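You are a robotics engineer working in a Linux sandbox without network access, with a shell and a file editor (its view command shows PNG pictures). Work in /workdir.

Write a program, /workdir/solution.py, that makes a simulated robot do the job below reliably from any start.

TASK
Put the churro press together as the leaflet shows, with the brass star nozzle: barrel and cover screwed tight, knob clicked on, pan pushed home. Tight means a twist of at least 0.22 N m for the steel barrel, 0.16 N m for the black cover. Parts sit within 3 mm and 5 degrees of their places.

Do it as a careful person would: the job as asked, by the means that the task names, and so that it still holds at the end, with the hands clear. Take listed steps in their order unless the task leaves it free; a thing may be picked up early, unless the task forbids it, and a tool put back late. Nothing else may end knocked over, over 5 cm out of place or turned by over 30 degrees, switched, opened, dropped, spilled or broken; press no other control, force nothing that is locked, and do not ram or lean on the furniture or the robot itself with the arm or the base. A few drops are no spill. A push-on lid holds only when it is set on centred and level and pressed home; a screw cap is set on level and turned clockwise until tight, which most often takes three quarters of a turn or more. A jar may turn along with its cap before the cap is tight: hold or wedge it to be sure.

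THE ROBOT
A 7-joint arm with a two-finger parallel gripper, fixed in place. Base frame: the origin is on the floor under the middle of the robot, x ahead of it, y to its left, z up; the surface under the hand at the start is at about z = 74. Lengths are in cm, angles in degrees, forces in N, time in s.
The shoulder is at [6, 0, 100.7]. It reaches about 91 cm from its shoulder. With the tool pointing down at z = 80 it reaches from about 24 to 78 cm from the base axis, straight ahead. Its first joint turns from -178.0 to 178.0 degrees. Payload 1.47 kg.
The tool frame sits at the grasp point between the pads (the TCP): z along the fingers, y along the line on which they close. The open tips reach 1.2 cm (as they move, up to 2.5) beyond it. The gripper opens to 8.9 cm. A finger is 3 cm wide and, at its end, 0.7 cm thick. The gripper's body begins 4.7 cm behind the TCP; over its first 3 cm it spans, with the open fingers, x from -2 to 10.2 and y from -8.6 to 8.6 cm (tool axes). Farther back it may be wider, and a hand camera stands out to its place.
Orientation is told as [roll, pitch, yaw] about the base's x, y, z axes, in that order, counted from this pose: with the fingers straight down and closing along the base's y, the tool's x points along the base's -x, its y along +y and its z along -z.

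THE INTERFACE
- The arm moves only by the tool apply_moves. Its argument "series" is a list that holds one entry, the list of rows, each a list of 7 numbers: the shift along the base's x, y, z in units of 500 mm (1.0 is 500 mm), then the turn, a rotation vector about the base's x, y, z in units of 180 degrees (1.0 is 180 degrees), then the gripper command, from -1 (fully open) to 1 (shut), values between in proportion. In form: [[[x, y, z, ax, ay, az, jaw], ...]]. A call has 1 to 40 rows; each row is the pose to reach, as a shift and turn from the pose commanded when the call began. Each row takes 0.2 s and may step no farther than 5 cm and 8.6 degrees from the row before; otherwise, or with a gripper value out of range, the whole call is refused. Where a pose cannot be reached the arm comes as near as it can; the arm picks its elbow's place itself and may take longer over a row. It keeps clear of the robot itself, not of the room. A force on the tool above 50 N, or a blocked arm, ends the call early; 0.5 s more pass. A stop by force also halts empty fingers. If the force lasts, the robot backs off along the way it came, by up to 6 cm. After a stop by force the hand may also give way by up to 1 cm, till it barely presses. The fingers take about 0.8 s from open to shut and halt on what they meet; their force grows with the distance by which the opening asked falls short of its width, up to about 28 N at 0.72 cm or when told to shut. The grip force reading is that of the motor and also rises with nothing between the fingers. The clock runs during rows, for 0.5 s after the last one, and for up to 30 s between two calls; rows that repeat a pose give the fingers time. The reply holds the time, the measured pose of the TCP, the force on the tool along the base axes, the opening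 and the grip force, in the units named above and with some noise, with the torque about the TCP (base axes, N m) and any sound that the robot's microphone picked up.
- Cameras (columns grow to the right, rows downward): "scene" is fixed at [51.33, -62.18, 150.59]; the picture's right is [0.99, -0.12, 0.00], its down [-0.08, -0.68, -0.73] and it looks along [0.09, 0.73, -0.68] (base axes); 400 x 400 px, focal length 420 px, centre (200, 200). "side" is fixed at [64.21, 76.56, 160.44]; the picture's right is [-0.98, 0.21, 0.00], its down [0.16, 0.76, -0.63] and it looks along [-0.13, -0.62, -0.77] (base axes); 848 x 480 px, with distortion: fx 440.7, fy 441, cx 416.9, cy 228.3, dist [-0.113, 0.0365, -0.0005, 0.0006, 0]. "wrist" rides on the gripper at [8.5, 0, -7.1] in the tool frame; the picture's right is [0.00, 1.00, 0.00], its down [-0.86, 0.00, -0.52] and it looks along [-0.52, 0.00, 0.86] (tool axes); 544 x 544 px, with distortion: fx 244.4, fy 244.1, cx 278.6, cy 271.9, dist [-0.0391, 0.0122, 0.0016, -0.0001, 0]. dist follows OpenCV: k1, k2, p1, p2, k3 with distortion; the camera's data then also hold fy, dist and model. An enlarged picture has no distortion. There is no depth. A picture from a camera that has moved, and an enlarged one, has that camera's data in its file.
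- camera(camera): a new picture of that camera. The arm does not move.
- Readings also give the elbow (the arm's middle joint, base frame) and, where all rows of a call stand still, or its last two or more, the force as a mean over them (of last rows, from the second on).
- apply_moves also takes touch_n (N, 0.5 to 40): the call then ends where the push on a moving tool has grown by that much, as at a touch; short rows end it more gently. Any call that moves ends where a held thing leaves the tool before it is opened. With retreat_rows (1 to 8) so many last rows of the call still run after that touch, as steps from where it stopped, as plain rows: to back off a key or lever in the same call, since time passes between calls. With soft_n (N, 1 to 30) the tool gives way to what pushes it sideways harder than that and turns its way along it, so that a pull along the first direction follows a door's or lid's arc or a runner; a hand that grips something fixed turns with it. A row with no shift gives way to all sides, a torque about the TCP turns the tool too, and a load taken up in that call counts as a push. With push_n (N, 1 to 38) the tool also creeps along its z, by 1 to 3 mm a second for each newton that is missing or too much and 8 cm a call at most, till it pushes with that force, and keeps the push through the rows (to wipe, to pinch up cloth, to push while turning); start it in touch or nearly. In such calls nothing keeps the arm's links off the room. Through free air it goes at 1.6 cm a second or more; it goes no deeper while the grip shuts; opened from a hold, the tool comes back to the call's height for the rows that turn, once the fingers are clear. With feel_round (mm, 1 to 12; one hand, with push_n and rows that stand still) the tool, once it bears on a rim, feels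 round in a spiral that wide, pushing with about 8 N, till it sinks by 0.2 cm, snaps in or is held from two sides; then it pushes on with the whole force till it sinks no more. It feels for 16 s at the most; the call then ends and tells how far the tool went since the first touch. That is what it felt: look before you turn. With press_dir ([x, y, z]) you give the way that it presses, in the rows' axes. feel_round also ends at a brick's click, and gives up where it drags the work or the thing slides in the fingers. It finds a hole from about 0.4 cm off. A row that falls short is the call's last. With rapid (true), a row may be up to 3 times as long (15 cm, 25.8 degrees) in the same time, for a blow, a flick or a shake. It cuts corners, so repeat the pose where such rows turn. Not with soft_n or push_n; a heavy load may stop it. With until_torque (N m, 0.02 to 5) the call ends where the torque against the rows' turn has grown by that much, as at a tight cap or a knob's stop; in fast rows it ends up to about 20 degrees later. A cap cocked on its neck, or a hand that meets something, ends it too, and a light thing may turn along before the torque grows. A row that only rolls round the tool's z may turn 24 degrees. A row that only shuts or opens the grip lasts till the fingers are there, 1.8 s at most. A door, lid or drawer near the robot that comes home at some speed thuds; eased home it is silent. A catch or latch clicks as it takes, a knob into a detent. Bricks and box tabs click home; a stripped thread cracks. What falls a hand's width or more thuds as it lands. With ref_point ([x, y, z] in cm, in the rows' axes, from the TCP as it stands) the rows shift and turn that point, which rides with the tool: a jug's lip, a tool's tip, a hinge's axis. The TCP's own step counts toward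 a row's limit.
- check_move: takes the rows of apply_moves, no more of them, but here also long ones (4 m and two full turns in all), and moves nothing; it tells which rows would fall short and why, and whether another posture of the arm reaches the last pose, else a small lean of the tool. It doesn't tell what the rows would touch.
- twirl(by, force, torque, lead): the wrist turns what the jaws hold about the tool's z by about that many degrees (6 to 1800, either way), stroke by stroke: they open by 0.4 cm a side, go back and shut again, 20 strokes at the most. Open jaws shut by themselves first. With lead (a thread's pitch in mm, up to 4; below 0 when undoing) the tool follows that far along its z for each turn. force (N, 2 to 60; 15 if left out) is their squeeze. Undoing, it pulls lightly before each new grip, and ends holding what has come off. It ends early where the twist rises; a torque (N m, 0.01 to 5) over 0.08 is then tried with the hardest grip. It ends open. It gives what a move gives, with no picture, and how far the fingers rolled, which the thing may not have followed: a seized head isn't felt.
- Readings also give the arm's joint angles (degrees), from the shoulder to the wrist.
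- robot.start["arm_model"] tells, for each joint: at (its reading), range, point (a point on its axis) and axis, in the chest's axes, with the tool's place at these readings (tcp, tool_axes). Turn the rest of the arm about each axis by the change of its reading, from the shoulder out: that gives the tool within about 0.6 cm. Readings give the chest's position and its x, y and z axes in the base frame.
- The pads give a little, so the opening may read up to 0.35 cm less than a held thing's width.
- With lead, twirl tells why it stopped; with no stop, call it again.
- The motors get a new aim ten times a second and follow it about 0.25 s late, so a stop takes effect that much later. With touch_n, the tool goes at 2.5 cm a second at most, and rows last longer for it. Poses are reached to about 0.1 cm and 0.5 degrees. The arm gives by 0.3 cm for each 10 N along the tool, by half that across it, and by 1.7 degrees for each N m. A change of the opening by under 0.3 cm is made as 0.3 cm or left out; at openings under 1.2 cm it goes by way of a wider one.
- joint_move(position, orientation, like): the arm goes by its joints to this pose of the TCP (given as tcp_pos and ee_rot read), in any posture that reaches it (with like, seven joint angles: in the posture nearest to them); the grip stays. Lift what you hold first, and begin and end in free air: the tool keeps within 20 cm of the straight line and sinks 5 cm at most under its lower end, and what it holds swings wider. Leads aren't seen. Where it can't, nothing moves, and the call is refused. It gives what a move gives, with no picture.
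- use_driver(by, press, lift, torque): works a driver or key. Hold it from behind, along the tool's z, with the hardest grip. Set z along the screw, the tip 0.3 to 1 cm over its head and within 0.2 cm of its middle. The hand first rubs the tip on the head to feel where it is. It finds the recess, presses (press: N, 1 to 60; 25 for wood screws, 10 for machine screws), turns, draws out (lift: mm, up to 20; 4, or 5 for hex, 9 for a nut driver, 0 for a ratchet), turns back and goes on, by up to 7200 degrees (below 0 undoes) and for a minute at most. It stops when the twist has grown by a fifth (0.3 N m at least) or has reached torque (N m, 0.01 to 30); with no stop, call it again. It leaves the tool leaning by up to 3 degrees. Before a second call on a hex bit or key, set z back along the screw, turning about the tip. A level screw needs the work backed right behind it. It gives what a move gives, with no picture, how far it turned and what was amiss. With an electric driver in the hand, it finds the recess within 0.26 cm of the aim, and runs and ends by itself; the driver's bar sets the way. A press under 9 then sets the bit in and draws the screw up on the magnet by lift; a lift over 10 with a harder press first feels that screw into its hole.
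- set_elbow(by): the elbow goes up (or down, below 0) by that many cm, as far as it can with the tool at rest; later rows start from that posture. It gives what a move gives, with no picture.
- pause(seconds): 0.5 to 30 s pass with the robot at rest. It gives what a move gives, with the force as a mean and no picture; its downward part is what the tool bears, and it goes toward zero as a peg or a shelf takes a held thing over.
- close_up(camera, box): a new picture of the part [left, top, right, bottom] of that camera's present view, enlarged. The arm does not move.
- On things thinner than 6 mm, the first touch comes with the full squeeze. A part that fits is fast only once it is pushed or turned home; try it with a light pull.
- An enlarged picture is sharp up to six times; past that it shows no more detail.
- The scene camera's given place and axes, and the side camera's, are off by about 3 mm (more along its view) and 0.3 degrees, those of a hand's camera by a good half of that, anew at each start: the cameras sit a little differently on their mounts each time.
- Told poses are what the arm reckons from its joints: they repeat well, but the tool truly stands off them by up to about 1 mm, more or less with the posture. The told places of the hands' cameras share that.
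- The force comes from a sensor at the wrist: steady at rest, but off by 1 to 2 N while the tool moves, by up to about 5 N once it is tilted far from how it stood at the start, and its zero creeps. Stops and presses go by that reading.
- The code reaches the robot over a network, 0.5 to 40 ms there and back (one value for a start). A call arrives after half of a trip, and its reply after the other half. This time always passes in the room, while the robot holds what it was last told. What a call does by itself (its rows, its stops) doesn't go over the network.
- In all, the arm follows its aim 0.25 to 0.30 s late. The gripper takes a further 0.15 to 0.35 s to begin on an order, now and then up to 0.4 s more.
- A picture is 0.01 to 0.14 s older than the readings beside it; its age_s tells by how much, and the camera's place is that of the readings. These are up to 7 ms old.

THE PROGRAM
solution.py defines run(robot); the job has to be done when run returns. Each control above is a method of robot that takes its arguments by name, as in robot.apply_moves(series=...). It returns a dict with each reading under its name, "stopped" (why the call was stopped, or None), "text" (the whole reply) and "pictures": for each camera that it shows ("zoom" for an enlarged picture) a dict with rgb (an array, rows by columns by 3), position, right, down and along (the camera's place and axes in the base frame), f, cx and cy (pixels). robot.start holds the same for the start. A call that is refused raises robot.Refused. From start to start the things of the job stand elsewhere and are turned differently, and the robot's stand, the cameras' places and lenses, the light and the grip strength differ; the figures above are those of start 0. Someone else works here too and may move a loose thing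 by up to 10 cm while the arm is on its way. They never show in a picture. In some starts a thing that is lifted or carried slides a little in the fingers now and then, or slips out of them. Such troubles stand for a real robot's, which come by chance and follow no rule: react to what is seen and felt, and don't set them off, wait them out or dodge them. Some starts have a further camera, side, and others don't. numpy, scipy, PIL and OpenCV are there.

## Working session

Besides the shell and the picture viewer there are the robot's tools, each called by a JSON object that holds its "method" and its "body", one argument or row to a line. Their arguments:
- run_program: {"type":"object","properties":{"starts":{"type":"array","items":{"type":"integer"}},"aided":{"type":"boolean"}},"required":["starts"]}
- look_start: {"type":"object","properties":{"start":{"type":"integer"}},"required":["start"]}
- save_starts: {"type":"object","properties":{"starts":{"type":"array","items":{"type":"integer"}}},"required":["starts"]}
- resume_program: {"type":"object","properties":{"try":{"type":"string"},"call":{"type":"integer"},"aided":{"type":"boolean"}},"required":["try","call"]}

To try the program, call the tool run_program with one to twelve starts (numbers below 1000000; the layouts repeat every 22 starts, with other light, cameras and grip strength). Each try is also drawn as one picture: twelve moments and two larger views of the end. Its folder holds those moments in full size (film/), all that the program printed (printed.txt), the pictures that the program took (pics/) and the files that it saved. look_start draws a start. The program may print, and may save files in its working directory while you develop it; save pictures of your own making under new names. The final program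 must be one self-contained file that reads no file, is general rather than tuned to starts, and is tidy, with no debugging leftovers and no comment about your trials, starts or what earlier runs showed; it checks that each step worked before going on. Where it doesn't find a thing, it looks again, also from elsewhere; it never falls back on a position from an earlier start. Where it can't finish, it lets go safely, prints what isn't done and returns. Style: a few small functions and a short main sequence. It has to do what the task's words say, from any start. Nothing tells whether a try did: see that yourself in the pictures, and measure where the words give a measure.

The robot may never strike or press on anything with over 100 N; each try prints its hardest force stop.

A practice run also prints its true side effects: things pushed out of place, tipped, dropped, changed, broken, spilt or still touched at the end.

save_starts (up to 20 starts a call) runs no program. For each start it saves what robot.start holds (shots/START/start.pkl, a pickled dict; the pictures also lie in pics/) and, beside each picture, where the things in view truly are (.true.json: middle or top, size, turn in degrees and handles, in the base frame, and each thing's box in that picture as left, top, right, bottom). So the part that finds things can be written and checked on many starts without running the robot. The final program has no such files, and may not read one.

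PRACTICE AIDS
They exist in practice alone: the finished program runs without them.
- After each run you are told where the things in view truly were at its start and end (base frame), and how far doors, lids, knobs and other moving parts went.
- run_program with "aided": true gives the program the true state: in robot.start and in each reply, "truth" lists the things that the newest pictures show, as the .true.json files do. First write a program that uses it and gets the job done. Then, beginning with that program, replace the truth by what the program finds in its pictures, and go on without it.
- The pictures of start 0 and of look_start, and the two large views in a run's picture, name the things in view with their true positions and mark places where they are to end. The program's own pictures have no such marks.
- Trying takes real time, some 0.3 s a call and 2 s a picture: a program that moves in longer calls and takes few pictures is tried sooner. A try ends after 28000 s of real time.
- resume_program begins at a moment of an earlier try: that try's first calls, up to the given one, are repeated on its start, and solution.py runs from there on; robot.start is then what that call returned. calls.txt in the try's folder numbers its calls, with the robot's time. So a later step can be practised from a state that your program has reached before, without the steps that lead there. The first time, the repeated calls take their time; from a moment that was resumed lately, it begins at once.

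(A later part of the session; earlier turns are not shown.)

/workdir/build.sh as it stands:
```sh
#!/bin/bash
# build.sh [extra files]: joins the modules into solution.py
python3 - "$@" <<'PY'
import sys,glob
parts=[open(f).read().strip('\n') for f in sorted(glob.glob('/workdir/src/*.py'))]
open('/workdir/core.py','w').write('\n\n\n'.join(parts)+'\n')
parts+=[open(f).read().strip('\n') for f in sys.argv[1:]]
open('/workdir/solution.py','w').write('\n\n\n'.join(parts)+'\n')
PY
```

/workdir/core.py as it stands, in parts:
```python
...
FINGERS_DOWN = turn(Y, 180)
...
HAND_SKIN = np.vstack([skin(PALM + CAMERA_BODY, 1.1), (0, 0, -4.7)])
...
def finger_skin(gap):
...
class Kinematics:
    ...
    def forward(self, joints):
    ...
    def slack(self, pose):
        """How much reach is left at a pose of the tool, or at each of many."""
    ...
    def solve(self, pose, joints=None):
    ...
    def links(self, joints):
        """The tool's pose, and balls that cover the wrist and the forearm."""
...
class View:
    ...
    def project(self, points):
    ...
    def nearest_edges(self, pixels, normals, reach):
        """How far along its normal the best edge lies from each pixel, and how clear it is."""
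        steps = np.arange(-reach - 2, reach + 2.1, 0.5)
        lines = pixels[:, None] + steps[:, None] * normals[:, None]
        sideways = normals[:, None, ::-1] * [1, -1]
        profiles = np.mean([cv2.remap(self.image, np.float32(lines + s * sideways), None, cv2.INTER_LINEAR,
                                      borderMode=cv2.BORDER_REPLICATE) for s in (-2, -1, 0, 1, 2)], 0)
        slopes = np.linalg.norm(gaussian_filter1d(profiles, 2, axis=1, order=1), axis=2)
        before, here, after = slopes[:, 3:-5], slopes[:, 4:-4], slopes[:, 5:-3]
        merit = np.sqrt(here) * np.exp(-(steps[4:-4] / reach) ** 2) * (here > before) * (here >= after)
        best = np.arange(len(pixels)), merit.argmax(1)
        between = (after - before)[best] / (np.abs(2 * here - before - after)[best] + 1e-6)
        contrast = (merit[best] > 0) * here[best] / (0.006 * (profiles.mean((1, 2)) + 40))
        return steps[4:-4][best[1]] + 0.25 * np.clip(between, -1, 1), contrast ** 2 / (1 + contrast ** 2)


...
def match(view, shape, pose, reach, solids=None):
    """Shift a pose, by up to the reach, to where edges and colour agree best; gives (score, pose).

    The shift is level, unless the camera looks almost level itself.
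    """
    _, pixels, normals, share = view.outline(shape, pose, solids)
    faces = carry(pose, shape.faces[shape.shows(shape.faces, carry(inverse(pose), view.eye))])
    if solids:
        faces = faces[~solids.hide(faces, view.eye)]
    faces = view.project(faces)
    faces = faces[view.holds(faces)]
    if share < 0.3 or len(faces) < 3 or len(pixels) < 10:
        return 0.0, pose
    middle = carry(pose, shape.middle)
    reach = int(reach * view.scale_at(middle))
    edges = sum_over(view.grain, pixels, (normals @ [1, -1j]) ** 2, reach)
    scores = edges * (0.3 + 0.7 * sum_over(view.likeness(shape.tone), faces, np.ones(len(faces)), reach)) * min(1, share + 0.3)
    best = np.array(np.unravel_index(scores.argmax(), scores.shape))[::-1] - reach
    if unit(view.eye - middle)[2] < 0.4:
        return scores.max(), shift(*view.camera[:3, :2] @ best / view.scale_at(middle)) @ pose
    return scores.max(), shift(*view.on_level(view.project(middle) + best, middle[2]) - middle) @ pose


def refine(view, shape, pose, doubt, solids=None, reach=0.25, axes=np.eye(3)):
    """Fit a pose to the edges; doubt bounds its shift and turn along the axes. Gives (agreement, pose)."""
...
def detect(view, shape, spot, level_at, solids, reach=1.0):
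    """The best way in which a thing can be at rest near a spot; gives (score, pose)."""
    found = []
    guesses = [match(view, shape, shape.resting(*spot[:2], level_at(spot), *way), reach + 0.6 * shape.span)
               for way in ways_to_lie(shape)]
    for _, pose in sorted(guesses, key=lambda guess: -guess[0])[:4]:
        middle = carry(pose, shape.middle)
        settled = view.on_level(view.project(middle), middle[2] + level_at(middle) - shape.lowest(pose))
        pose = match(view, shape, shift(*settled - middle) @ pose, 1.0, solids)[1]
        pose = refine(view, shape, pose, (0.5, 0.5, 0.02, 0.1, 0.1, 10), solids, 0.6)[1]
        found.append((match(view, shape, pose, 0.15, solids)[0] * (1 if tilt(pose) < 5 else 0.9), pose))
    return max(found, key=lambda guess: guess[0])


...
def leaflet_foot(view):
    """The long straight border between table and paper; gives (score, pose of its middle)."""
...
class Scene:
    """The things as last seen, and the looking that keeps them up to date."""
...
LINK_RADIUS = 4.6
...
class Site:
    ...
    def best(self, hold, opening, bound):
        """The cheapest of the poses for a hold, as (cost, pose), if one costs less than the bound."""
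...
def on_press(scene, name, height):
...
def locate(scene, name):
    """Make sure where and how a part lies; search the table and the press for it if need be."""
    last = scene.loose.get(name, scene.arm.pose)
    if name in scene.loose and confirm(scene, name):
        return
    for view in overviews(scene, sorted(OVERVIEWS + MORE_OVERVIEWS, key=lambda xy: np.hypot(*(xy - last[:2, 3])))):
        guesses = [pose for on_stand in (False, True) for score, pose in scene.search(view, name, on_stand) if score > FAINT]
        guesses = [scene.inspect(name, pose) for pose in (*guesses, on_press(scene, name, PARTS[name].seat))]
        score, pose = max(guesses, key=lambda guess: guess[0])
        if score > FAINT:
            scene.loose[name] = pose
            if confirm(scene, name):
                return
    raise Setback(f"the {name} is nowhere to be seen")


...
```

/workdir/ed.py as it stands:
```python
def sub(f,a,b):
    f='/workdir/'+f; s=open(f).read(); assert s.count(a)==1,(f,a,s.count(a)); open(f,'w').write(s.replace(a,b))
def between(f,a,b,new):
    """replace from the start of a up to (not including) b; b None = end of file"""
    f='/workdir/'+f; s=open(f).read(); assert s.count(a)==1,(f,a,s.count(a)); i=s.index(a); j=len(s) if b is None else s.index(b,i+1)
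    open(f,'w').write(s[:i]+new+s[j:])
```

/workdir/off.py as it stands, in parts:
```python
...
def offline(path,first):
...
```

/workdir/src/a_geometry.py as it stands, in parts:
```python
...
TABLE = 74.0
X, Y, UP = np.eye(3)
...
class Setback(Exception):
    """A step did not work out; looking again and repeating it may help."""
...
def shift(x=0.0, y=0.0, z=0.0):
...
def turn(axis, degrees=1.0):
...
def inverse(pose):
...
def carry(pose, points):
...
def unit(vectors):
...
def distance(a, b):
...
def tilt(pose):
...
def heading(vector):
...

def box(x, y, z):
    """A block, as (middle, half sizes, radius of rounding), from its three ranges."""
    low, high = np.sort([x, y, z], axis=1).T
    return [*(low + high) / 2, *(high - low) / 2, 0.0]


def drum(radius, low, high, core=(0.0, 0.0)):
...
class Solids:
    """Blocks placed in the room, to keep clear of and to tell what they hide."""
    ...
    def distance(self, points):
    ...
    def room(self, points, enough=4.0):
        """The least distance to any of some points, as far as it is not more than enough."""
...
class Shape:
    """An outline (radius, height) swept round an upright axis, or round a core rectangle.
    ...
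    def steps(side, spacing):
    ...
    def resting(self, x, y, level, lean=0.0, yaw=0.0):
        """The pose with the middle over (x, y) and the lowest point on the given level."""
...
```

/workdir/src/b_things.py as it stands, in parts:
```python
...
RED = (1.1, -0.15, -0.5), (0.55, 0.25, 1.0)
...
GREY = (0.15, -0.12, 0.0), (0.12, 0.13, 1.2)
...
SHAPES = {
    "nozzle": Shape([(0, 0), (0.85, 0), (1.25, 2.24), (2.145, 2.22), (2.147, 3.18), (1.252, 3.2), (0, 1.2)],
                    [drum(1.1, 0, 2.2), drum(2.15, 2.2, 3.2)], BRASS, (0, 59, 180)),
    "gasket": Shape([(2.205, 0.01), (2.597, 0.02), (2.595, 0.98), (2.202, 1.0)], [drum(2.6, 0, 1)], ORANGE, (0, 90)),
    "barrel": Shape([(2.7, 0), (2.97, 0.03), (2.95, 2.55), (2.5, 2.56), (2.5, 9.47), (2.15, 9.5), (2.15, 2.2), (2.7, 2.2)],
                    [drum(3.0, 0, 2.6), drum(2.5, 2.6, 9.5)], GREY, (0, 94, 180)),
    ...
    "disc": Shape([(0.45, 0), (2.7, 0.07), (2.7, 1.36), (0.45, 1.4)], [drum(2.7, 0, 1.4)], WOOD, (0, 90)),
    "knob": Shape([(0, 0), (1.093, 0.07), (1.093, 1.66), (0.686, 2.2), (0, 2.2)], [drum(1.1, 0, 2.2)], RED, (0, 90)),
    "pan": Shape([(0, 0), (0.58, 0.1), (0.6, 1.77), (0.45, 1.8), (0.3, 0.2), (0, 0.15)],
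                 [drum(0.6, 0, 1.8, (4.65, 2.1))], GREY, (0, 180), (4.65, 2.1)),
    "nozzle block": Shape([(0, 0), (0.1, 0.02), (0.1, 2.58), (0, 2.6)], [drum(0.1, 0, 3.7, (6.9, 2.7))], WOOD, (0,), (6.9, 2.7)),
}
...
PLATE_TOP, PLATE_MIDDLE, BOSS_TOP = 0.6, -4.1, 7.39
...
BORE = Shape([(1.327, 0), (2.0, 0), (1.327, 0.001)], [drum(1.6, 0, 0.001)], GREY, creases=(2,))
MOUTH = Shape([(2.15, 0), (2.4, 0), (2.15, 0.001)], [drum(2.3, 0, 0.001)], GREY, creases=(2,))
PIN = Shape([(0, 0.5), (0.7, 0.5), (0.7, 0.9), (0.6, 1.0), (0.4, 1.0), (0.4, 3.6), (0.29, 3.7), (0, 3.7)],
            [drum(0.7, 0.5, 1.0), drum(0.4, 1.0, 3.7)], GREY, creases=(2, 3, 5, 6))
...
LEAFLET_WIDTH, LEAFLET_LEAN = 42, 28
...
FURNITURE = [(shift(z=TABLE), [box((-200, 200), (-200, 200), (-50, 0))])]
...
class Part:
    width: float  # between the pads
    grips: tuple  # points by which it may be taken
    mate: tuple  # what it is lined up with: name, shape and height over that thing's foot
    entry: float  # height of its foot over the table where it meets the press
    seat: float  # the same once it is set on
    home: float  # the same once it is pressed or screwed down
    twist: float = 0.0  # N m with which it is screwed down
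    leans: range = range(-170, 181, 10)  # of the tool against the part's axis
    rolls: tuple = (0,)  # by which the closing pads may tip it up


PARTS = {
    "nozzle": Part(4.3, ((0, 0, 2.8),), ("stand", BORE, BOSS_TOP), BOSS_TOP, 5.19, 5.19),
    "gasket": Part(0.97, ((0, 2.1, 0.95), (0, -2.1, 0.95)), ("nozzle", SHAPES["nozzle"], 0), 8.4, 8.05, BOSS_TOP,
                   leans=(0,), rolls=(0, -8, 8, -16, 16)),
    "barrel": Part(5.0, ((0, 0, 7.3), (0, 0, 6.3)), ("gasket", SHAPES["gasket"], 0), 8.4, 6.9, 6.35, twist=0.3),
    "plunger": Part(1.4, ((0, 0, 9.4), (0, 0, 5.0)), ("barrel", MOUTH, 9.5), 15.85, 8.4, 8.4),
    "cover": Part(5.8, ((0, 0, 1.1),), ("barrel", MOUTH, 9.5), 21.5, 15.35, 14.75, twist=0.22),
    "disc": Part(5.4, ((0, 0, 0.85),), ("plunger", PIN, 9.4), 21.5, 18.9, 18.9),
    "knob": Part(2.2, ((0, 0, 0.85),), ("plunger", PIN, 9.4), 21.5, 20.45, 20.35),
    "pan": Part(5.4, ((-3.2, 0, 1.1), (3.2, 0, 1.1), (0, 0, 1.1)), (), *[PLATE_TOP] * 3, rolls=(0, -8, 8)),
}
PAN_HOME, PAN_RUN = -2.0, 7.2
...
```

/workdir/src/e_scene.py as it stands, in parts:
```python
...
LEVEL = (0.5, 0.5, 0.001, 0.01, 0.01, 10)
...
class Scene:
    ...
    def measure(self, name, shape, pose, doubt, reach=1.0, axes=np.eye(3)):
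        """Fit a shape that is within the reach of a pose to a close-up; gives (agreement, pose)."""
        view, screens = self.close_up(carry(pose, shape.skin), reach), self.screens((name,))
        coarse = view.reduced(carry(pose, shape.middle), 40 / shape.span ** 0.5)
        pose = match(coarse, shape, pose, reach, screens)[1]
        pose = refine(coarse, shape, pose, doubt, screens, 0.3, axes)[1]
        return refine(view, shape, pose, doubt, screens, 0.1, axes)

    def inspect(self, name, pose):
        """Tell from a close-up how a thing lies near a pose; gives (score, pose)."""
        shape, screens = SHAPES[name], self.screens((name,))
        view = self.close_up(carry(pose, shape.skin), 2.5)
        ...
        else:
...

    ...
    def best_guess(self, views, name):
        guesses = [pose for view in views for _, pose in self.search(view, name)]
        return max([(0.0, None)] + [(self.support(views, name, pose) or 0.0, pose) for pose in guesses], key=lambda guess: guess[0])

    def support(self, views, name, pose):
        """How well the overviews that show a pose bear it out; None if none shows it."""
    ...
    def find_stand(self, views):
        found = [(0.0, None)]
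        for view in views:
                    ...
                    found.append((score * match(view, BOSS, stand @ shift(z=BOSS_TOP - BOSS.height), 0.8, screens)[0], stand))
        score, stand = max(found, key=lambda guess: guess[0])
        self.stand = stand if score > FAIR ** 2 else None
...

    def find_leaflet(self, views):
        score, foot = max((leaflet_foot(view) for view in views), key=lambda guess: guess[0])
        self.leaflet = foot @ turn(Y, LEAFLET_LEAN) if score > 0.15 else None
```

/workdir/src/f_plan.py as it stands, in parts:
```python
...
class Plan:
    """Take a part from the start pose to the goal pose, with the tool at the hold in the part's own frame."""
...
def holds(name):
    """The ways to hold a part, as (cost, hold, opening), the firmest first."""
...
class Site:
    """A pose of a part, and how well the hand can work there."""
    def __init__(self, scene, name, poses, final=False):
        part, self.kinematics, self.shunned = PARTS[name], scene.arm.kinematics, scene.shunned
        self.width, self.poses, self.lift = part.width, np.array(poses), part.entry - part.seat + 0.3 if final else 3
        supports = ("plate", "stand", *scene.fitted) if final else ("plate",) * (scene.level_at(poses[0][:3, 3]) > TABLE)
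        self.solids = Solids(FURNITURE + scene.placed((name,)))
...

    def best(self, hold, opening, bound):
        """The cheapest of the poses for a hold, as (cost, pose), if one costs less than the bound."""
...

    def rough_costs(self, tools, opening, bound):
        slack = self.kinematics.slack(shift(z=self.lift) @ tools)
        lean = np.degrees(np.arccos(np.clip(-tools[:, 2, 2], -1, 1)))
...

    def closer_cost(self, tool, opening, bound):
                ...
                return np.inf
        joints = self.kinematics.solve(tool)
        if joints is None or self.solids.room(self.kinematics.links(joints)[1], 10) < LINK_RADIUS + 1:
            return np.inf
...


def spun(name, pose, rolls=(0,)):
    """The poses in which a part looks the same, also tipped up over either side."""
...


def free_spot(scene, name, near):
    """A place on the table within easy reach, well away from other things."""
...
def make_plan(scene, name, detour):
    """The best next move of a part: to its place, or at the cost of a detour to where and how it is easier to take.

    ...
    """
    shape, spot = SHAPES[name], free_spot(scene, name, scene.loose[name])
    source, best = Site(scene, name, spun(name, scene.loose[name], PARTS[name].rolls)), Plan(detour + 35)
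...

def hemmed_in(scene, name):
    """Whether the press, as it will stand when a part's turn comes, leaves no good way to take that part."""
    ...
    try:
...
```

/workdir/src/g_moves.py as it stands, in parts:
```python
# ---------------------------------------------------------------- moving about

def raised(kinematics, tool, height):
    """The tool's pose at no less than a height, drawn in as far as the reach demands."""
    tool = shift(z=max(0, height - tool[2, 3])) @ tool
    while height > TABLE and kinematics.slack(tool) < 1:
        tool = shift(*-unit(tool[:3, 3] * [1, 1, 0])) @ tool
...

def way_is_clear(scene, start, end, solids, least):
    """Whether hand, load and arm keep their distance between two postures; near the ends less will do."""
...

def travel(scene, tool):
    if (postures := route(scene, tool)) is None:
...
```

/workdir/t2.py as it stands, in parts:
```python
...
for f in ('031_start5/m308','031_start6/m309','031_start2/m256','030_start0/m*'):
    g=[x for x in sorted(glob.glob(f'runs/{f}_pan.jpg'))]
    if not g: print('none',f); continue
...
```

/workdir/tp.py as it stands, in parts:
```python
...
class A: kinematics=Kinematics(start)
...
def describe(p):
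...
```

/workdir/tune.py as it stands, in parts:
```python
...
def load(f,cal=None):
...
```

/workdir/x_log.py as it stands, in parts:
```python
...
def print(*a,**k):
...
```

View /workdir/v/a.png

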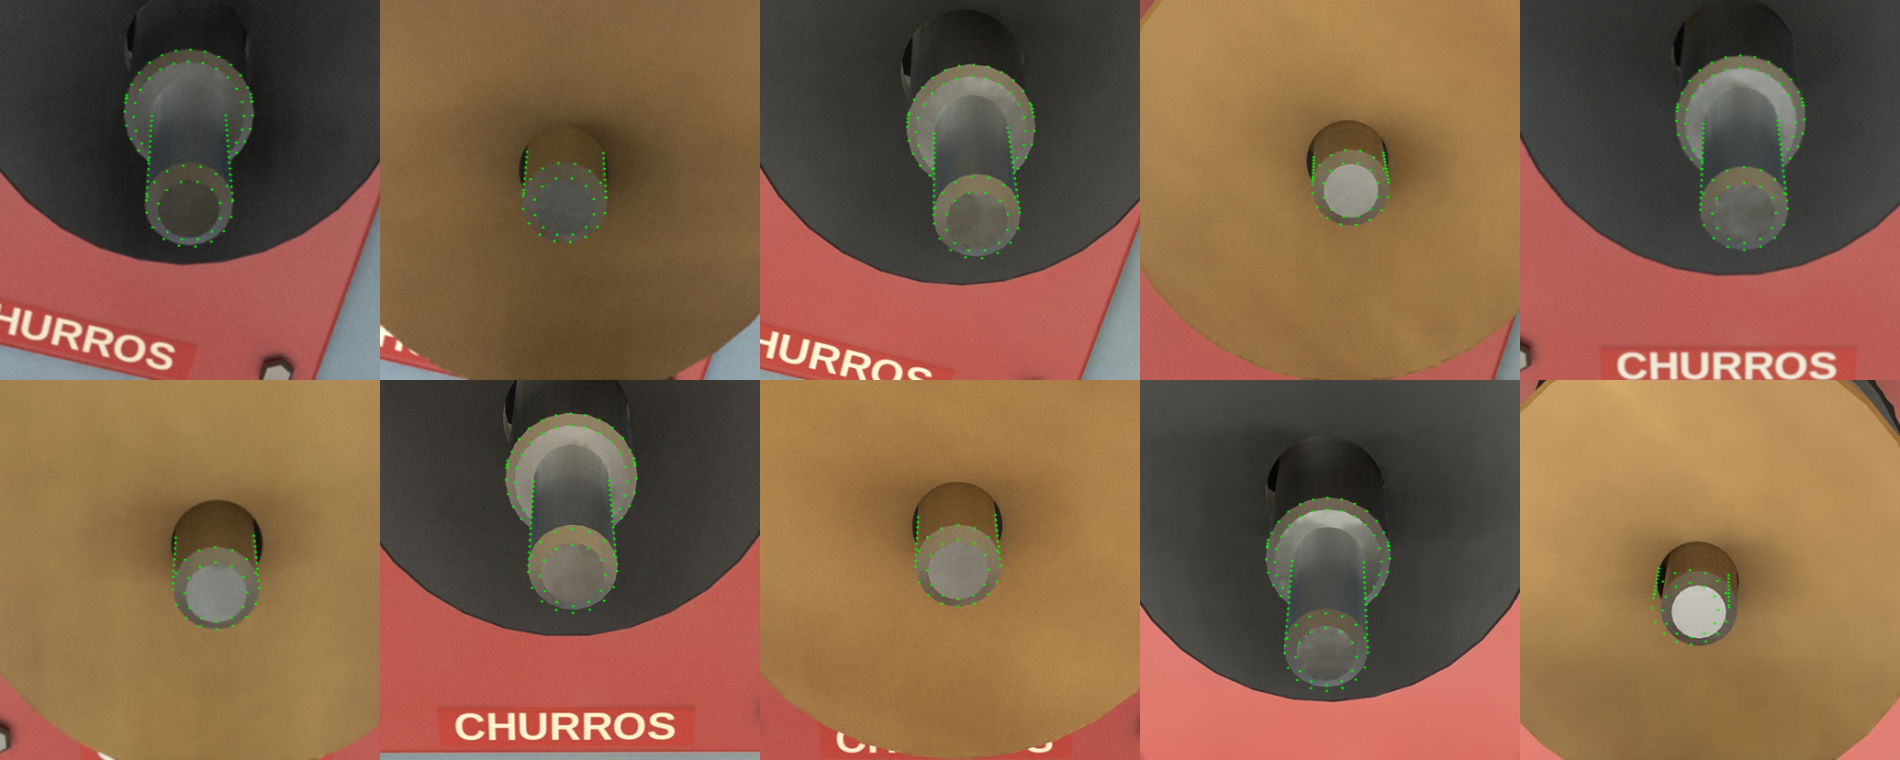

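```bash
cd /workdir && python3 - <<'E'
from ed import *
between('src/e_scene.py','        pose = match(coarse, shape, pose, reach, screens)[1]\n','    def inspect','''        matched = match(coarse, shape, pose, reach, screens)[1]
        guesses = refine(coarse, shape, matched, doubt, screens, 0.3, axes)[1], matched, pose
        return best(refine(view, shape, guess, doubt, screens, 0.1, axes) for guess in guesses)

''')
sub('src/a_geometry.py','def box(x, y, z):','''def best(guesses):
    """The one with the highest score of some (score, pose)."""
    return max(guesses, key=lambda guess: guess[0], default=(0.0, None))


def box(x, y, z):''')
sub('src/b_things.py','(0.29, 3.7)','(0.275, 3.7)')
import re
for f in ('d_vision','e_scene','g_moves'):
    s=open(f'src/{f}.py').read()
    s=s.replace('max(found, key=lambda guess: guess[0])','best(found)').replace('max(guesses, key=lambda guess: guess[0])','best(guesses)')
    s=s.replace('max((leaflet_foot(view) for view in views), key=lambda guess: guess[0])','best(leaflet_foot(view) for view in views)')
    s=s.replace('max([(0.0, None)] + [(self.support(views, name, pose) or 0.0, pose) for pose in guesses], key=lambda guess: guess[0])','best((self.support(views, name, pose) or 0.0, pose) for pose in guesses)')
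    s=s.replace('found = [(0.0, None)]','found = []')
    if f=='d_vision':
        s=s.replace('''        best = np.arange(len(pixels)), merit.argmax(1)
        between = (after - before)[best] / (np.abs(2 * here - before - after)[best] + 1e-6)
        contrast = (merit[best] > 0) * here[best] / (0.006 * (profiles.mean((1, 2)) + 40))
        return steps[4:-4][best[1]] +''','''        peak = np.arange(len(pixels)), merit.argmax(1)
        between = (after - before)[peak] / (np.abs(2 * here - before - after)[peak] + 1e-6)
        contrast = (merit[peak] > 0) * here[peak] / (0.006 * (profiles.mean((1, 2)) + 40))
        return steps[4:-4][peak[1]] +''')
        s=s.replace('best = np.array(np.unravel_index','peak = np.array(np.unravel_index').replace('@ best / view','@ peak / view').replace('view.project(middle) + best,','view.project(middle) + peak,')
    open(f'src/{f}.py','w').write(s)
E
./build.sh x_log.py; python3 t3.py | tail -3; cat > t4.py <<'E'
from tune import *
D=[]
for f in sorted(glob.glob('runs/03[01]*/[mi]*_pan.jpg')):
    d=load(f.replace('_pan.jpg','.pkl'))
    if d['scene'].held: continue
    p=d['fit']; lvl=74.6 if p[2,3]>74.35 else 74
    d['p']=shift(*p[:2,3],lvl)@turn(UP,heading(p[:,0])); d['f']=f; D.append(d)
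print(len(D)); D=D[::2]
def mk(q):
    L,W,R,rim,H,fi,fz,b=q
    return Shape([(0,0),(R-b,0.05),(R,H-0.03),(R-rim,H),(R-fi,fz),(0,0.15)],[drum(R,0,1.8,(L-R,W-R))],GREY,(0,180),(L-R,W-R))
def sc(q,keep=False):
    sh=mk(q); r=[]
    for d in D:
        a,p=refine(d['view'],sh,d['p'],LEVEL,d['screens'],0.1); r.append(a)
        if keep: d['p']=p
    return np.mean(r)
q=np.array([5.25,2.7,0.75,0.15,1.8,0.3,0.2,0.02]); sc(q,1); s=sc(q,1); print(s)
for step in (0.04,0.02):
  for i in range(8):
    for sg in (1,-1):
        while True:
            w=q.copy(); w[i]+=sg*step*(2 if i in(2,5,6,7) else 1); t=sc(w)
            if t>s+1e-3: q,s=w,t
            else: break
  print(q,s,flush=True)
E
time python3 t4.py
```

```text
031_start5/ 262 plunger 0.95 0.96 [-0.02 -0.01  0.  ] [ 0.   -0.01 -0.  ]
031_start6/ 253 plunger 0.59 0.83 [-0.06  0.01  0.  ] [-0.17  0.03  0.  ]
031_start6/ 283 plunger 0.65 0.99 [0.06 0.07 0.  ] [0.15 0.13 0.  ]
33
0.5702434
[5.29 2.66 0.75 0.11 1.76 0.38 0.2  0.1 ] 0.672401
[5.27 2.66 0.71 0.11 1.78 0.34 0.16 0.1 ] 0.7262686
real	0m19.603s
user	0m19.192s
sys	0m0.107s
```

```bash
cd /workdir && cat tp.py; python3 - <<'E'
from ed import *
between('src/b_things.py','    "pan": Shape(','    "nozzle block"','''    "pan": Shape([(0, 0), (0.61, 0.05), (0.71, 1.75), (0.6, 1.78), (0.37, 0.16), (0, 0.15)],
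                 [drum(0.7, 0, 1.8, (4.56, 2.0))], GREY, (0, 180), (4.56, 1.95)),
''')
between('src/g_moves.py','def way_is_clear','def travel','''def straightened(kinematics, start, end, splits):
    """Postures from one to another, with more in between that keep the tool on an even course."""
    if not splits:
        return [start, end]
    poses = np.array([kinematics.forward(joints)[0] for joints in (start, end, (start + end) / 2)])
    first, last, middle = Rotation.from_matrix(poses[:, :3, :3]).as_quat()
    wanted = (poses[0] + poses[1]) / 2
    wanted[:2, 3] = unit(unit(poses[:2, :2, 3]).sum(0)) * np.hypot(*poses[:2, :2, 3].T).mean()
    wanted[:3, :3] = Rotation.from_quat(first * np.sign(first @ middle) + last * np.sign(last @ middle)).as_matrix()
    if (half := kinematics.solve(wanted, (start + end) / 2)) is None:
        return [start, end]
    return straightened(kinematics, start, half, splits - 1) + straightened(kinematics, half, end, splits - 1)[1:]


def way_is_clear(scene, postures, solids, least):
    """Whether hand, load and arm keep their distance along some postures; near the ends less will do."""
    arm, rooms, places = scene.arm, [], []
    points = np.vstack([HAND_SKIN, finger_skin(round(arm.gap, 1))] +
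                       ([carry(scene.in_hand, SHAPES[scene.held].skin)] if scene.held else []))
    for start, end in zip(postures, postures[1:]):
        for joints in np.linspace(start, end, 3 + int(np.abs(end - start).max() / 3)):
            tool, balls = arm.kinematics.links(joints)
            rooms.append(min(solids.room(carry(tool, points)), solids.room(balls, 10) - LINK_RADIUS))
            places.append(tool[:3, 3])
            if rooms[-1] < least:
                return False
    needs = [0.7 * rooms[i] - 0.1 + 0.15 * np.linalg.norm(np.array(places) - places[i], axis=1) for i in (0, -1)]
    return (rooms >= np.minimum(np.minimum(*needs), 2.5)).all()


def clear_leg(scene, start, end, solids, least):
    ways = (straightened(scene.arm.kinematics, start, end, splits) for splits in range(3))
    return next((way[1:] for way in ways if way_is_clear(scene, way, solids, least)), None)


def maybe_taken(scene):
    """The room that loose parts may take up by now: anywhere near where they were seen, or anywhere at all."""
    unseen = max([3] + [SHAPES[name].height for name in PARTS if name not in (*scene.loose, *scene.fitted, scene.held)])
    placed = [(shift(z=unseen) @ pose, blocks) for pose, blocks in FURNITURE]
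    for name in PARTS.keys() & scene.loose.keys():
        x, y, z = carry(scene.loose[name], SHAPES[name].skin).T
        placed.append((shift(x.mean(), y.mean()), [drum(STRAY + np.hypot(np.ptp(x), np.ptp(y)) / 2, TABLE, z.max())]))
    return placed


def route(scene, tool):
    """Postures that lead to a pose, no higher than it takes to clear what is in between."""
    arm, kinematics = scene.arm, scene.arm.kinematics
    near, far = (Solids(FURNITURE + scene.placed()), -2), (Solids(maybe_taken(scene) + scene.placed()), 0.5)
    if (goal := kinematics.solve(tool)) is None:
        return None
    for height in (TABLE, *range(82, 125, 3)):
        up, over = raised(kinematics, arm.pose, height), raised(kinematics, tool, height)
        way = [arm.joints, arm.joints if distance(up, arm.pose) < 0.01 else kinematics.solve(up, arm.joints),
               kinematics.solve(over, goal), goal]
        if any(joints is None for joints in way):
            continue
        legs = zip(way, way[1:], (near, far if distance(up, over) > 10 else near, near))
        legs = [clear_leg(scene, start, end, *room) for start, end, room in legs if np.abs(end - start).max() > 0.1]
        if all(legs):
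            return sum(legs, [])
    return None


''')
sub('src/g_moves.py','''moving about

''','''moving about

STRAY = 10  # how far a loose thing may have been moved unseen


''')
E
./build.sh x_log.py; cat > t1.py <<'E'
from off import *
for f,st in (('031_start5/s313',5),('031_start5/s336',5),('031_start2/s261',2)):
    s=offline(f'runs/{f}.pkl',st)
    goal=on_press(s,'pan',PLATE_TOP)
    if (goal@inverse(s.in_hand))[0,3]>goal[0,3]: goal=goal@turn(UP,180)
    t0=time.time()
    try: travel(s,shift(*3*UP-(PAN_RUN+3)*s.stand[:3,0])@goal@inverse(s.in_hand))
    except Setback as e: print(e)
    print(time.time()-t0)
print(s.arm.kinematics.limits)
E
python3 t1.py
```

```text
from dev import *
import sys
start=pickle.load(open('shots/0/start.pkl','rb'))
class A: kinematics=Kinematics(start)
STANDS={}
def scene_of(i,stand,leaf=None):
    sc=Scene(A()); T=truth(i)
    sc.stand=shift(*stand,TABLE); sc.table=np.float32([[34,-55],[100,-55],[100,70],[34,70]])
    sc.leaflet=leaf
    for n,t in T.items():
        tl=t.get('tilt',0); yaw=t['yaw']+(90 if n in('pan','nozzle block') else 0)
        sc.loose[n]=SHAPES[n].resting(*t['centre'][:2],sc.level_at(np.array(t['centre'])),tl,yaw)
    return sc
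def describe(p):
    a,b=p.start@p.hold,p.goal@p.hold
    f=lambda t:f"lean {tilt(t@FINGERS_DOWN):.0f} cam {heading(np.cross(t[:3,1],-UP)):.0f}"
    return f"cost {p.cost:.1f} final {p.final} pick[{f(a)}] put[{f(b)}] goal {p.goal[:3,3].round(1)} tilt {tilt(p.goal):.0f} tcp {p.hold[:3,3].round(2)} open {p.opening:.1f}"
if __name__=='__main__':
  for i in (1,4,6,8,9,13):
    a=FakeArm(); s0=Scene(a); views=[]
    for r in pickle.load(open(f'runs/007_start{i}/survey.pkl','rb')):
        a.show(r); views.append(s0.overview())
    s0.find_stand(views); s0.find_table(views); s0.find_leaflet(views)
    sc=scene_of(i,np.round(s0.stand[:2,3]),s0.leaflet); sc.table=s0.table; print('layout',i,sc.stand[:2,3],sc.table.min(0),sc.table.max(0))
    for n in PARTS:
        for k in range(4):
            t0=time.time()
            try: p=make_plan(sc,n,6+3*k)
            except Setback as e: print('  ',n,e,round(time.time()-t0,1)); break
            print('  ',n,describe(p),round(time.time()-t0,1))
            sc.loose[n]=p.goal
            if p.final: break
        del sc.loose[n]; sc.fitted[n]=on_press(sc,n,PARTS[n].home)
swing [-31.06  13.03   8.35 148.94 -10.28 -31.99   2.09] [ 56.51 -17.11  88.  ]
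swing [ -5.35   6.86   0.14 158.45   2.61 -35.43  -0.7 ] [54.38 -5.33 88.  ]
swing [ 23.37   1.63  -7.93 165.94  19.18 -38.06  -5.01] [50.02  4.91 88.  ]
swing [ 20.38  23.88  -7.76 162.34   9.92 -55.28   5.4 ] [50.02  4.91 80.5 ]
0.2521963119506836
swing [-12.04  47.1   -1.95  46.14  -5.68 105.01  -1.41] [ 62.92 -16.22  96.99]
swing [  4.95   8.33  -0.59 108.7  -25.65  65.37 -67.82] [57.34 -4.42 97.  ]
swing [   6.14  -18.31    1.02  141.98   -3.62   36.53 -170.21] [49.81  4.92 97.  ]
swing [   5.42    5.     -1.28  150.92  -17.93    4.34 -158.09] [49.81  4.91 80.55]
0.5758981704711914
no clear way for the arm
0.007386207580566406
[[-171. -112. -171.    1. -171.  -91. -171.]
 [ 171.  114.  171.  177.  171.  174.  171.]]
```

```bash
cd /workdir && python3 - <<'E'
from ed import *
sub('src/b_things.py','''    "knob": Shape([(0, 0), (1.093, 0.07), (1.093, 1.66), (0.686, 2.2), (0, 2.2)], [drum(1.1, 0, 2.2)], RED, (0, 90)),''',
'''    "knob": Shape([(0, 1.2), (0.42, 1.2), (0.42, 0), (1.093, 0.07), (1.093, 1.66), (0.686, 2.2), (0, 2.2)],
                  [drum(1.1, 0, 2.2)], RED, (0, 90, 180)),''')
sub('src/b_things.py','''    rolls: tuple = (0,)  # by which the closing pads may tip it up
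''','''    rolls: tuple = (0,)  # by which the tool may be askew to it
    halfway: tuple = ()  # leans in which it is let go when it has to be turned over
''')
sub('src/b_things.py','Part(4.3, ((0, 0, 2.8),), ("stand", BORE, BOSS_TOP), BOSS_TOP, 5.19, 5.19)','Part(4.3, ((0, 0, 2.8), (0, 0, 2.4)), ("stand", BORE, BOSS_TOP), BOSS_TOP, 5.19, 5.19, halfway=(80,))')
sub('src/b_things.py','Part(5.8, ((0, 0, 1.1),),','Part(5.8, ((0, 0, 1.1), (0, 0, 0.6)),')
sub('src/b_things.py','Part(5.4, ((-3.2, 0, 1.1), (3.2, 0, 1.1), (0, 0, 1.1)), (), *[PLATE_TOP] * 3, rolls=(0, -8, 8))',
 'Part(5.4, tuple((x, 0, z) for z in (1.1, 0.6) for x in (-3.2, 3.2, 0)), (), *[PLATE_TOP] * 3,\n                rolls=(0, -8, 8), halfway=(70,))')
sub('src/f_plan.py','''        self.width, self.poses, self.lift = part.width, np.array(poses), part.entry - part.seat + 0.3 if final else 3
''','''        self.width, self.poses = part.width, np.array(poses)
        self.before = shift(*approach(scene, name)) if final else shift(z=3)
''')
sub('src/f_plan.py','slack = self.kinematics.slack(shift(z=self.lift) @ tools)','slack = np.minimum(self.kinematics.slack(self.before @ tools), self.kinematics.slack(tools))')
between('src/f_plan.py','        joints = self.kinematics.solve(tool)\n','def spun','''        postures = [self.kinematics.solve(pose) for pose in (tool, self.before @ tool)]
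        if any(joints is None for joints in postures) or np.abs(postures[0] - postures[1]).max() > 45:
            return np.inf
        if self.solids.room(self.kinematics.links(postures[0])[1], 10) < LINK_RADIUS + 1:
            return np.inf
        return cost + max(((joints[3:] / [160, 120, 110, 160]) ** [24, 2, 4, 6]).sum() + np.exp(-(joints[5] / 12) ** 2)
                          for joints in postures)


def approach(scene, name):
    """From a part's place to where it is held just before it goes in."""
    return 0.3 * UP - PAN_RUN * scene.stand[:3, 0] if name == "pan" else (PARTS[name].entry - PARTS[name].seat + 0.3) * UP


''')
between('src/f_plan.py','    shape, spot = SHAPES[name], free_spot','def hemmed_in','''    part, shape, lying = PARTS[name], SHAPES[name], scene.loose[name]
    spot, plan = free_spot(scene, name, lying), Plan(detour + 45)
    goals = [(0, spun(name, on_press(scene, name, part.seat)), True)] if detour else []
    for lean in sorted({*shape.leans, *part.halfway}):
        ways = [shape.resting(*spot, TABLE, lean, yaw) for yaw in range(0, 360, 15)]
        if lean < tilt(lying) + 20:
            rolled = [way @ turn(UP, roll) for way in ways for roll in (0, 180)] if lean % 180 else ways
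            goals.append((detour + 12 * np.ceil(lean / 100) + lean / 30, rolled, False))
    for extra, poses, final in goals:
        source = Site(scene, name, spun(name, lying, (0,) if final and name == "pan" else part.rolls))
        target = Site(scene, name, poses, final)
        for cost, hold, opening in holds(name):
            if extra + cost > plan.cost:
                break
            if final and part.twist and np.abs(hold[:2, 2:]).max() > 0.01:
                continue
            left = plan.cost - extra - cost
            if np.isfinite(target.rough_costs(target.poses @ hold, opening, left)).any():
                taking, start = source.cheapest(hold, opening, left)
                putting, goal = target.cheapest(hold, opening, left - taking) if start is not None else (0, None)
                if goal is not None:
                    plan = Plan(extra + cost + taking + putting, hold, opening, start, goal, final)
    if plan.hold is None:
        raise Setback(f"no way to take the {name}")
    return plan


''')
between('src/f_plan.py','    def best(self, hold','    def rough_costs','''    def cheapest(self, hold, opening, bound):
        """The cheapest of the poses for a hold, as (cost, pose), if one costs less than the bound."""
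        tools, choice = self.poses @ hold, None
        costs = self.rough_costs(tools, opening, bound)
        for index in np.argsort(costs):
            if costs[index] >= bound:
                break
            if (cost := costs[index] + self.closer_cost(tools[index], opening, bound - costs[index])) < bound:
                bound, choice = cost, self.poses[index]
        return bound, choice

''')
E
./build.sh x_log.py; cat > tq.py <<'E'
from tp import *
import sys
def mk(stand,name):
    sc=Scene(A()); sc.stand=shift(*stand,TABLE); sc.table=np.float32([[30,-50],[100,-50],[100,70],[30,70]])
    sc.leaflet=shift(stand[0]+19,stand[1],TABLE)@turn(Y,LEAFLET_LEAN)
    sc.loose['nozzle block']=SHAPES['nozzle block'].resting(stand[0]-8,stand[1]+22,TABLE,0,90)
    for n in PARTS:
        if n==name: break
        sc.fitted[n]=on_press(sc,n,PARTS[n].home)
    return sc
def trial(sc,n,verbose=False):
    out=[]
    for k in range(6):
        t0=time.time()
        try: p=make_plan(sc,n,6+3*k)
        except Setback as e: out.append('NOWAY'); break
        if verbose: print('  ',n,describe(p),round(time.time()-t0,1))
        out.append('F' if p.final else f"{tilt(p.goal):.0f}")
        sc.loose[n]=p.goal
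        if p.final: break
        l=min(SHAPES[n].leans,key=lambda l:(l>tilt(p.goal)+1,abs(l-tilt(p.goal))))
        if abs(l-tilt(p.goal))>2: sc.loose[n]=SHAPES[n].resting(*carry(p.goal,SHAPES[n].middle)[:2],TABLE,l,heading(p.goal[:3,2]))
    return out
if __name__=='__main__':
    for n in sys.argv[1:] or PARTS:
        for lean in SHAPES[n].leans:
            sc=mk((71,20),n); sc.loose[n]=SHAPES[n].resting(52,-8,TABLE,lean,70); print(n,lean); trial(sc,n,True)
E
python3 tq.py
```

```text
nozzle 0
   nozzle cost 1.9 final True pick[lean 0 cam -5] put[lean 0 cam 15] goal [71.  20.  79.2] tilt 0 tcp [ 0.   -0.    4.74] open 5.9 0.8
nozzle 59
   nozzle cost 5.7 final True pick[lean 39 cam 70] put[lean 20 cam 15] goal [71.  20.  79.2] tilt 0 tcp [-1.2   0.    4.64] open 5.9 0.6
nozzle 180
   nozzle cost 30.9 final False pick[lean 60 cam -5] put[lean 40 cam -75] goal [58.4  0.5 75.7] tilt 80 tcp [ 1.35 -0.    0.47] open 5.9 4.3
   nozzle cost 5.9 final True pick[lean 39 cam 105] put[lean 20 cam 15] goal [71.  20.  79.2] tilt 0 tcp [-1.2   0.    4.64] open 5.9 0.6
gasket 0
   gasket cost 1.9 final True pick[lean 0 cam -5] put[lean 0 cam 30] goal [71. 20. 82.] tilt 0 tcp [0.   2.1  3.01] open 2.6 0.1
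gasket 90
   gasket cost 25.7 final True pick[lean 76 cam -80] put[lean 0 cam -0] goal [71. 20. 82.] tilt 0 tcp [ 0.   -2.1   3.01] open 2.6 0.2
barrel 0
   barrel cost 0.9 final True pick[lean 0 cam -5] put[lean 0 cam 15] goal [71.  20.  80.9] tilt 0 tcp [ 0.   -0.    8.09] open 6.6 0.9
barrel 94
   barrel cost 11.5 final False pick[lean 34 cam 70] put[lean 60 cam -0] goal [58. -2. 74.] tilt 0 tcp [-0.69  0.    7.7 ] open 6.6 2.1
   barrel cost 0.9 final True pick[lean 0 cam -0] put[lean 0 cam 15] goal [71.  20.  80.9] tilt 0 tcp [ 0.   -0.    8.09] open 6.6 0.1
barrel 180
   barrel cost 26.5 final False pick[lean 60 cam -5] put[lean 26 cam -0] goal [62.7 -2.  77.2] tilt 94 tcp [ 0.69 -0.    5.9 ] open 6.6 12.5
   barrel cost 14.8 final False pick[lean 54 cam -0] put[lean 40 cam 75] goal [62. -2. 74.] tilt 0 tcp [ 0.51 -0.    6.91] open 6.6 4.4
   barrel cost 1.0 final True pick[lean 0 cam -0] put[lean 0 cam 15] goal [71.  20.  80.9] tilt 0 tcp [ 0.   -0.    8.09] open 6.6 0.1
plunger 0
   plunger cost 1.0 final True pick[lean 10 cam -5] put[lean 10 cam 15] goal [71.  20.  82.4] tilt 0 tcp [-0.18  0.   10.41] open 3.0 0.7
plunger 98
   plunger cost 8.8 final True pick[lean 18 cam 70] put[lean 80 cam 15] goal [71.  20.  82.4] tilt 0 tcp [-2.24  0.    9.8 ] open 3.0 0.9
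cover 0
   cover cost 2.7 final True pick[lean 0 cam -5] put[lean 0 cam 15] goal [71.  20.  89.4] tilt 0 tcp [ 0.  -0.   2.3] open 7.4 0.8
cover 90
   cover cost 12.0 final False pick[lean 30 cam 70] put[lean 60 cam -0] goal [58.  0. 74.] tilt 0 tcp [-0.54  0.    2.57] open 7.4 1.0
   cover cost 2.7 final True pick[lean 0 cam -0] put[lean 0 cam 15] goal [71.  20.  89.4] tilt 0 tcp [ 0.  -0.   2.3] open 7.4 0.2
cover 180
   cover cost 27.4 final False pick[lean 30 cam -5] put[lean 60 cam -0] goal [55.2 -2.  76.9] tilt 90 tcp [ 0.14 -0.   -1.16] open 7.4 4.7
   cover cost 15.0 final False pick[lean 30 cam -0] put[lean 60 cam -0] goal [58.  2. 74.] tilt 0 tcp [-0.54  0.    2.57] open 7.4 1.0
   cover cost 2.7 final True pick[lean 0 cam -0] put[lean 0 cam 15] goal [71.  20.  89.4] tilt 0 tcp [ 0.  -0.   2.3] open 7.4 0.2
disc 0
   disc cost 2.2 final True pick[lean 10 cam 25] put[lean 10 cam 15] goal [71.  20.  92.9] tilt 0 tcp [-0.31  0.    2.6 ] open 7.0 0.6
disc 90
   disc cost 4.8 final True pick[lean 30 cam 70] put[lean 60 cam 15] goal [71.  20.  92.9] tilt 0 tcp [-0.63  0.    1.21] open 7.0 1.0
knob 0
   knob cost 2.2 final True pick[lean 10 cam 25] put[lean 10 cam 15] goal [71.  20.  94.4] tilt 0 tcp [-0.36  0.    2.89] open 3.8 0.6
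knob 90
   knob cost 7.9 final True pick[lean 10 cam 70] put[lean 80 cam 15] goal [71.  20.  94.4] tilt 0 tcp [-1.87  0.    2.2 ] open 3.8 0.5
knob 180
   knob cost 36.8 final False pick[lean 0 cam -5] put[lean 0 cam 0] goal [58.   0.  76.2] tilt 180 tcp [-0.    0.   -0.73] open 3.8 2.7
   knob cost 39.8 final False pick[lean 0 cam 0] put[lean 0 cam 0] goal [60.   2.  76.2] tilt 180 tcp [-0.    0.   -0.73] open 3.8 2.7
   knob cost 42.8 final False pick[lean 0 cam 0] put[lean 0 cam 0] goal [60.   2.  76.2] tilt 180 tcp [-0.    0.   -0.73] open 3.8 2.5
   knob cost 45.8 final False pick[lean 0 cam 0] put[lean 0 cam 0] goal [60.   2.  76.2] tilt 180 tcp [-0.    0.   -0.73] open 3.8 2.5
   knob cost 48.8 final False pick[lean 0 cam 0] put[lean 0 cam 0] goal [60.   2.  76.2] tilt 180 tcp [-0.    0.   -0.73] open 3.8 2.5
   knob cost 51.8 final False pick[lean 0 cam 0] put[lean 0 cam 0] goal [60.   2.  76.2] tilt 180 tcp [-0.    0.   -0.73] open 3.8 2.4
pan 0
   pan cost 4.9 final True pick[lean 20 cam 70] put[lean 20 cam 180] goal [69.  20.  74.6] tilt 0 tcp [ 3.81 -0.    2.77] open 7.0 5.3
pan 180
   pan cost 30.0 final False pick[lean 40 cam 70] put[lean 70 cam -0] goal [55.2 -2.  78.8] tilt 70 tcp [-3.42  0.   -1.21] open 7.0 9.7
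   pan cost 4.8 final True pick[lean 20 cam -0] put[lean 20 cam 180] goal [69.  20.  74.6] tilt 0 tcp [ 3.81 -0.    2.77] open 7.0 3.3
```

```bash
cd /workdir && cat > t5.py <<'E'
from tq import *
n='knob'; sc=mk((71,20),n); sc.loose[n]=SHAPES[n].resting(52,-8,TABLE,180,70)
print(sc.loose[n])
source=Site(sc,n,spun(n,sc.loose[n])); ways=[SHAPES[n].resting(58,0,TABLE,90,y)@turn(UP,r) for y in range(0,360,15) for r in (0,180)]
target=Site(sc,n,ways)
for cost,hold,op in holds(n):
    a=source.cheapest(hold,op,30); b=target.cheapest(hold,op,30)
    if 100<tilt(hold@FINGERS_DOWN)<165 and op>3.5 and (a[1] is not None)+(b[1] is not None)>=1 and cost<2.3: print(round(cost,1),round(tilt(hold@FINGERS_DOWN)),hold[:3,3].round(1),round(a[0],1),round(b[0],1))
E
python3 t5.py | head -50
```

```text
[[-0.342 -0.94   0.    52.   ]
 [-0.94   0.342  0.    -8.   ]
 [-0.     0.    -1.    76.2  ]
 [ 0.     0.     0.     1.   ]]
1.0 160 [ 0.6 -0.  -0.9] 0.8 30
1.0 100 [ 1.8 -0.   0.5] 30 0.2
1.0 160 [-0.6  0.  -0.9] 0.5 30
1.1 120 [ 0.4 -0.  -0.5] 3.8 30
1.3 160 [ 0.2 -0.  -1. ] 0.7 30
1.3 150 [ 0.5 -0.  -1. ] 1.4 30
1.3 140 [ 0.8 -0.  -0.9] 2.1 30
1.3 100 [ 1.9 -0.   1. ] 30 0.2
1.3 140 [-0.8  0.  -0.9] 2.7 30
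1.3 150 [-0.5  0.  -1. ] 1.1 30
1.3 160 [-0.2  0.  -1. ] 0.5 30
1.3 160 [-0.4  0.  -1. ] 0.7 30
1.3 150 [-0.1  0.  -1. ] 1.3 30
1.3 140 [ 0.2 -0.  -1. ] 1.8 30
1.3 130 [ 0.6 -0.  -0.9] 3.0 30
1.3 120 [ 0.9 -0.  -0.8] 3.9 30
1.3 140 [-0.2  0.  -1. ] 2.6 30
1.3 150 [-1.7  0.  -0. ] 30 3.4
1.3 150 [ 0.1 -0.  -1. ] 1.1 30
1.3 160 [ 0.4 -0.  -1. ] 0.5 30
1.6 160 [ 0.7 -0.  -1.1] 0.7 30
1.6 150 [ 1.  -0.  -0.9] 1.4 30
1.6 110 [ 2.  -0.   0.1] 30 0.6
1.6 100 [ 2.  -0.   0.5] 30 0.2
1.6 110 [-2.   0.   0.1] 30 0.7
1.6 150 [-1.   0.  -0.9] 1.2 30
1.6 160 [-0.7  0.  -1.1] 0.5 30
1.6 160 [-0.3  0.  -1.2] 0.7 30
1.6 150 [ 0.  -0.  -1.2] 1.4 30
1.6 140 [ 0.4 -0.  -1.2] 2.0 30
1.6 130 [ 0.8 -0.  -1.1] 3.0 30
1.6 130 [ 2.  -0.   0.4] 30 2.7
1.6 120 [ 1.1 -0.  -0.9] 3.9 30
1.6 120 [ 2.1 -0.   0.8] 30 1.2
1.6 110 [ 2.1 -0.   1.2] 30 0.5
1.6 100 [ 2.  -0.   1.5] 30 0.2
1.6 110 [-2.1  0.   1.2] 30 0.6
1.6 120 [-2.1  0.   0.8] 30 1.3
1.6 130 [-2.   0.   0.4] 30 1.5
1.6 140 [-1.9  0.   0.1] 30 2.3
1.6 140 [-0.4  0.  -1.2] 2.5 30
1.6 150 [-1.8  0.  -0.2] 30 3.3
1.6 150 [-0.   0.  -1.2] 1.1 30
1.6 160 [ 0.3 -0.  -1.2] 0.5 30
1.9 160 [ 0.2 -0.  -1.3] 0.7 30
1.9 160 [ 1.2 -0.  -0.9] 0.8 30
```

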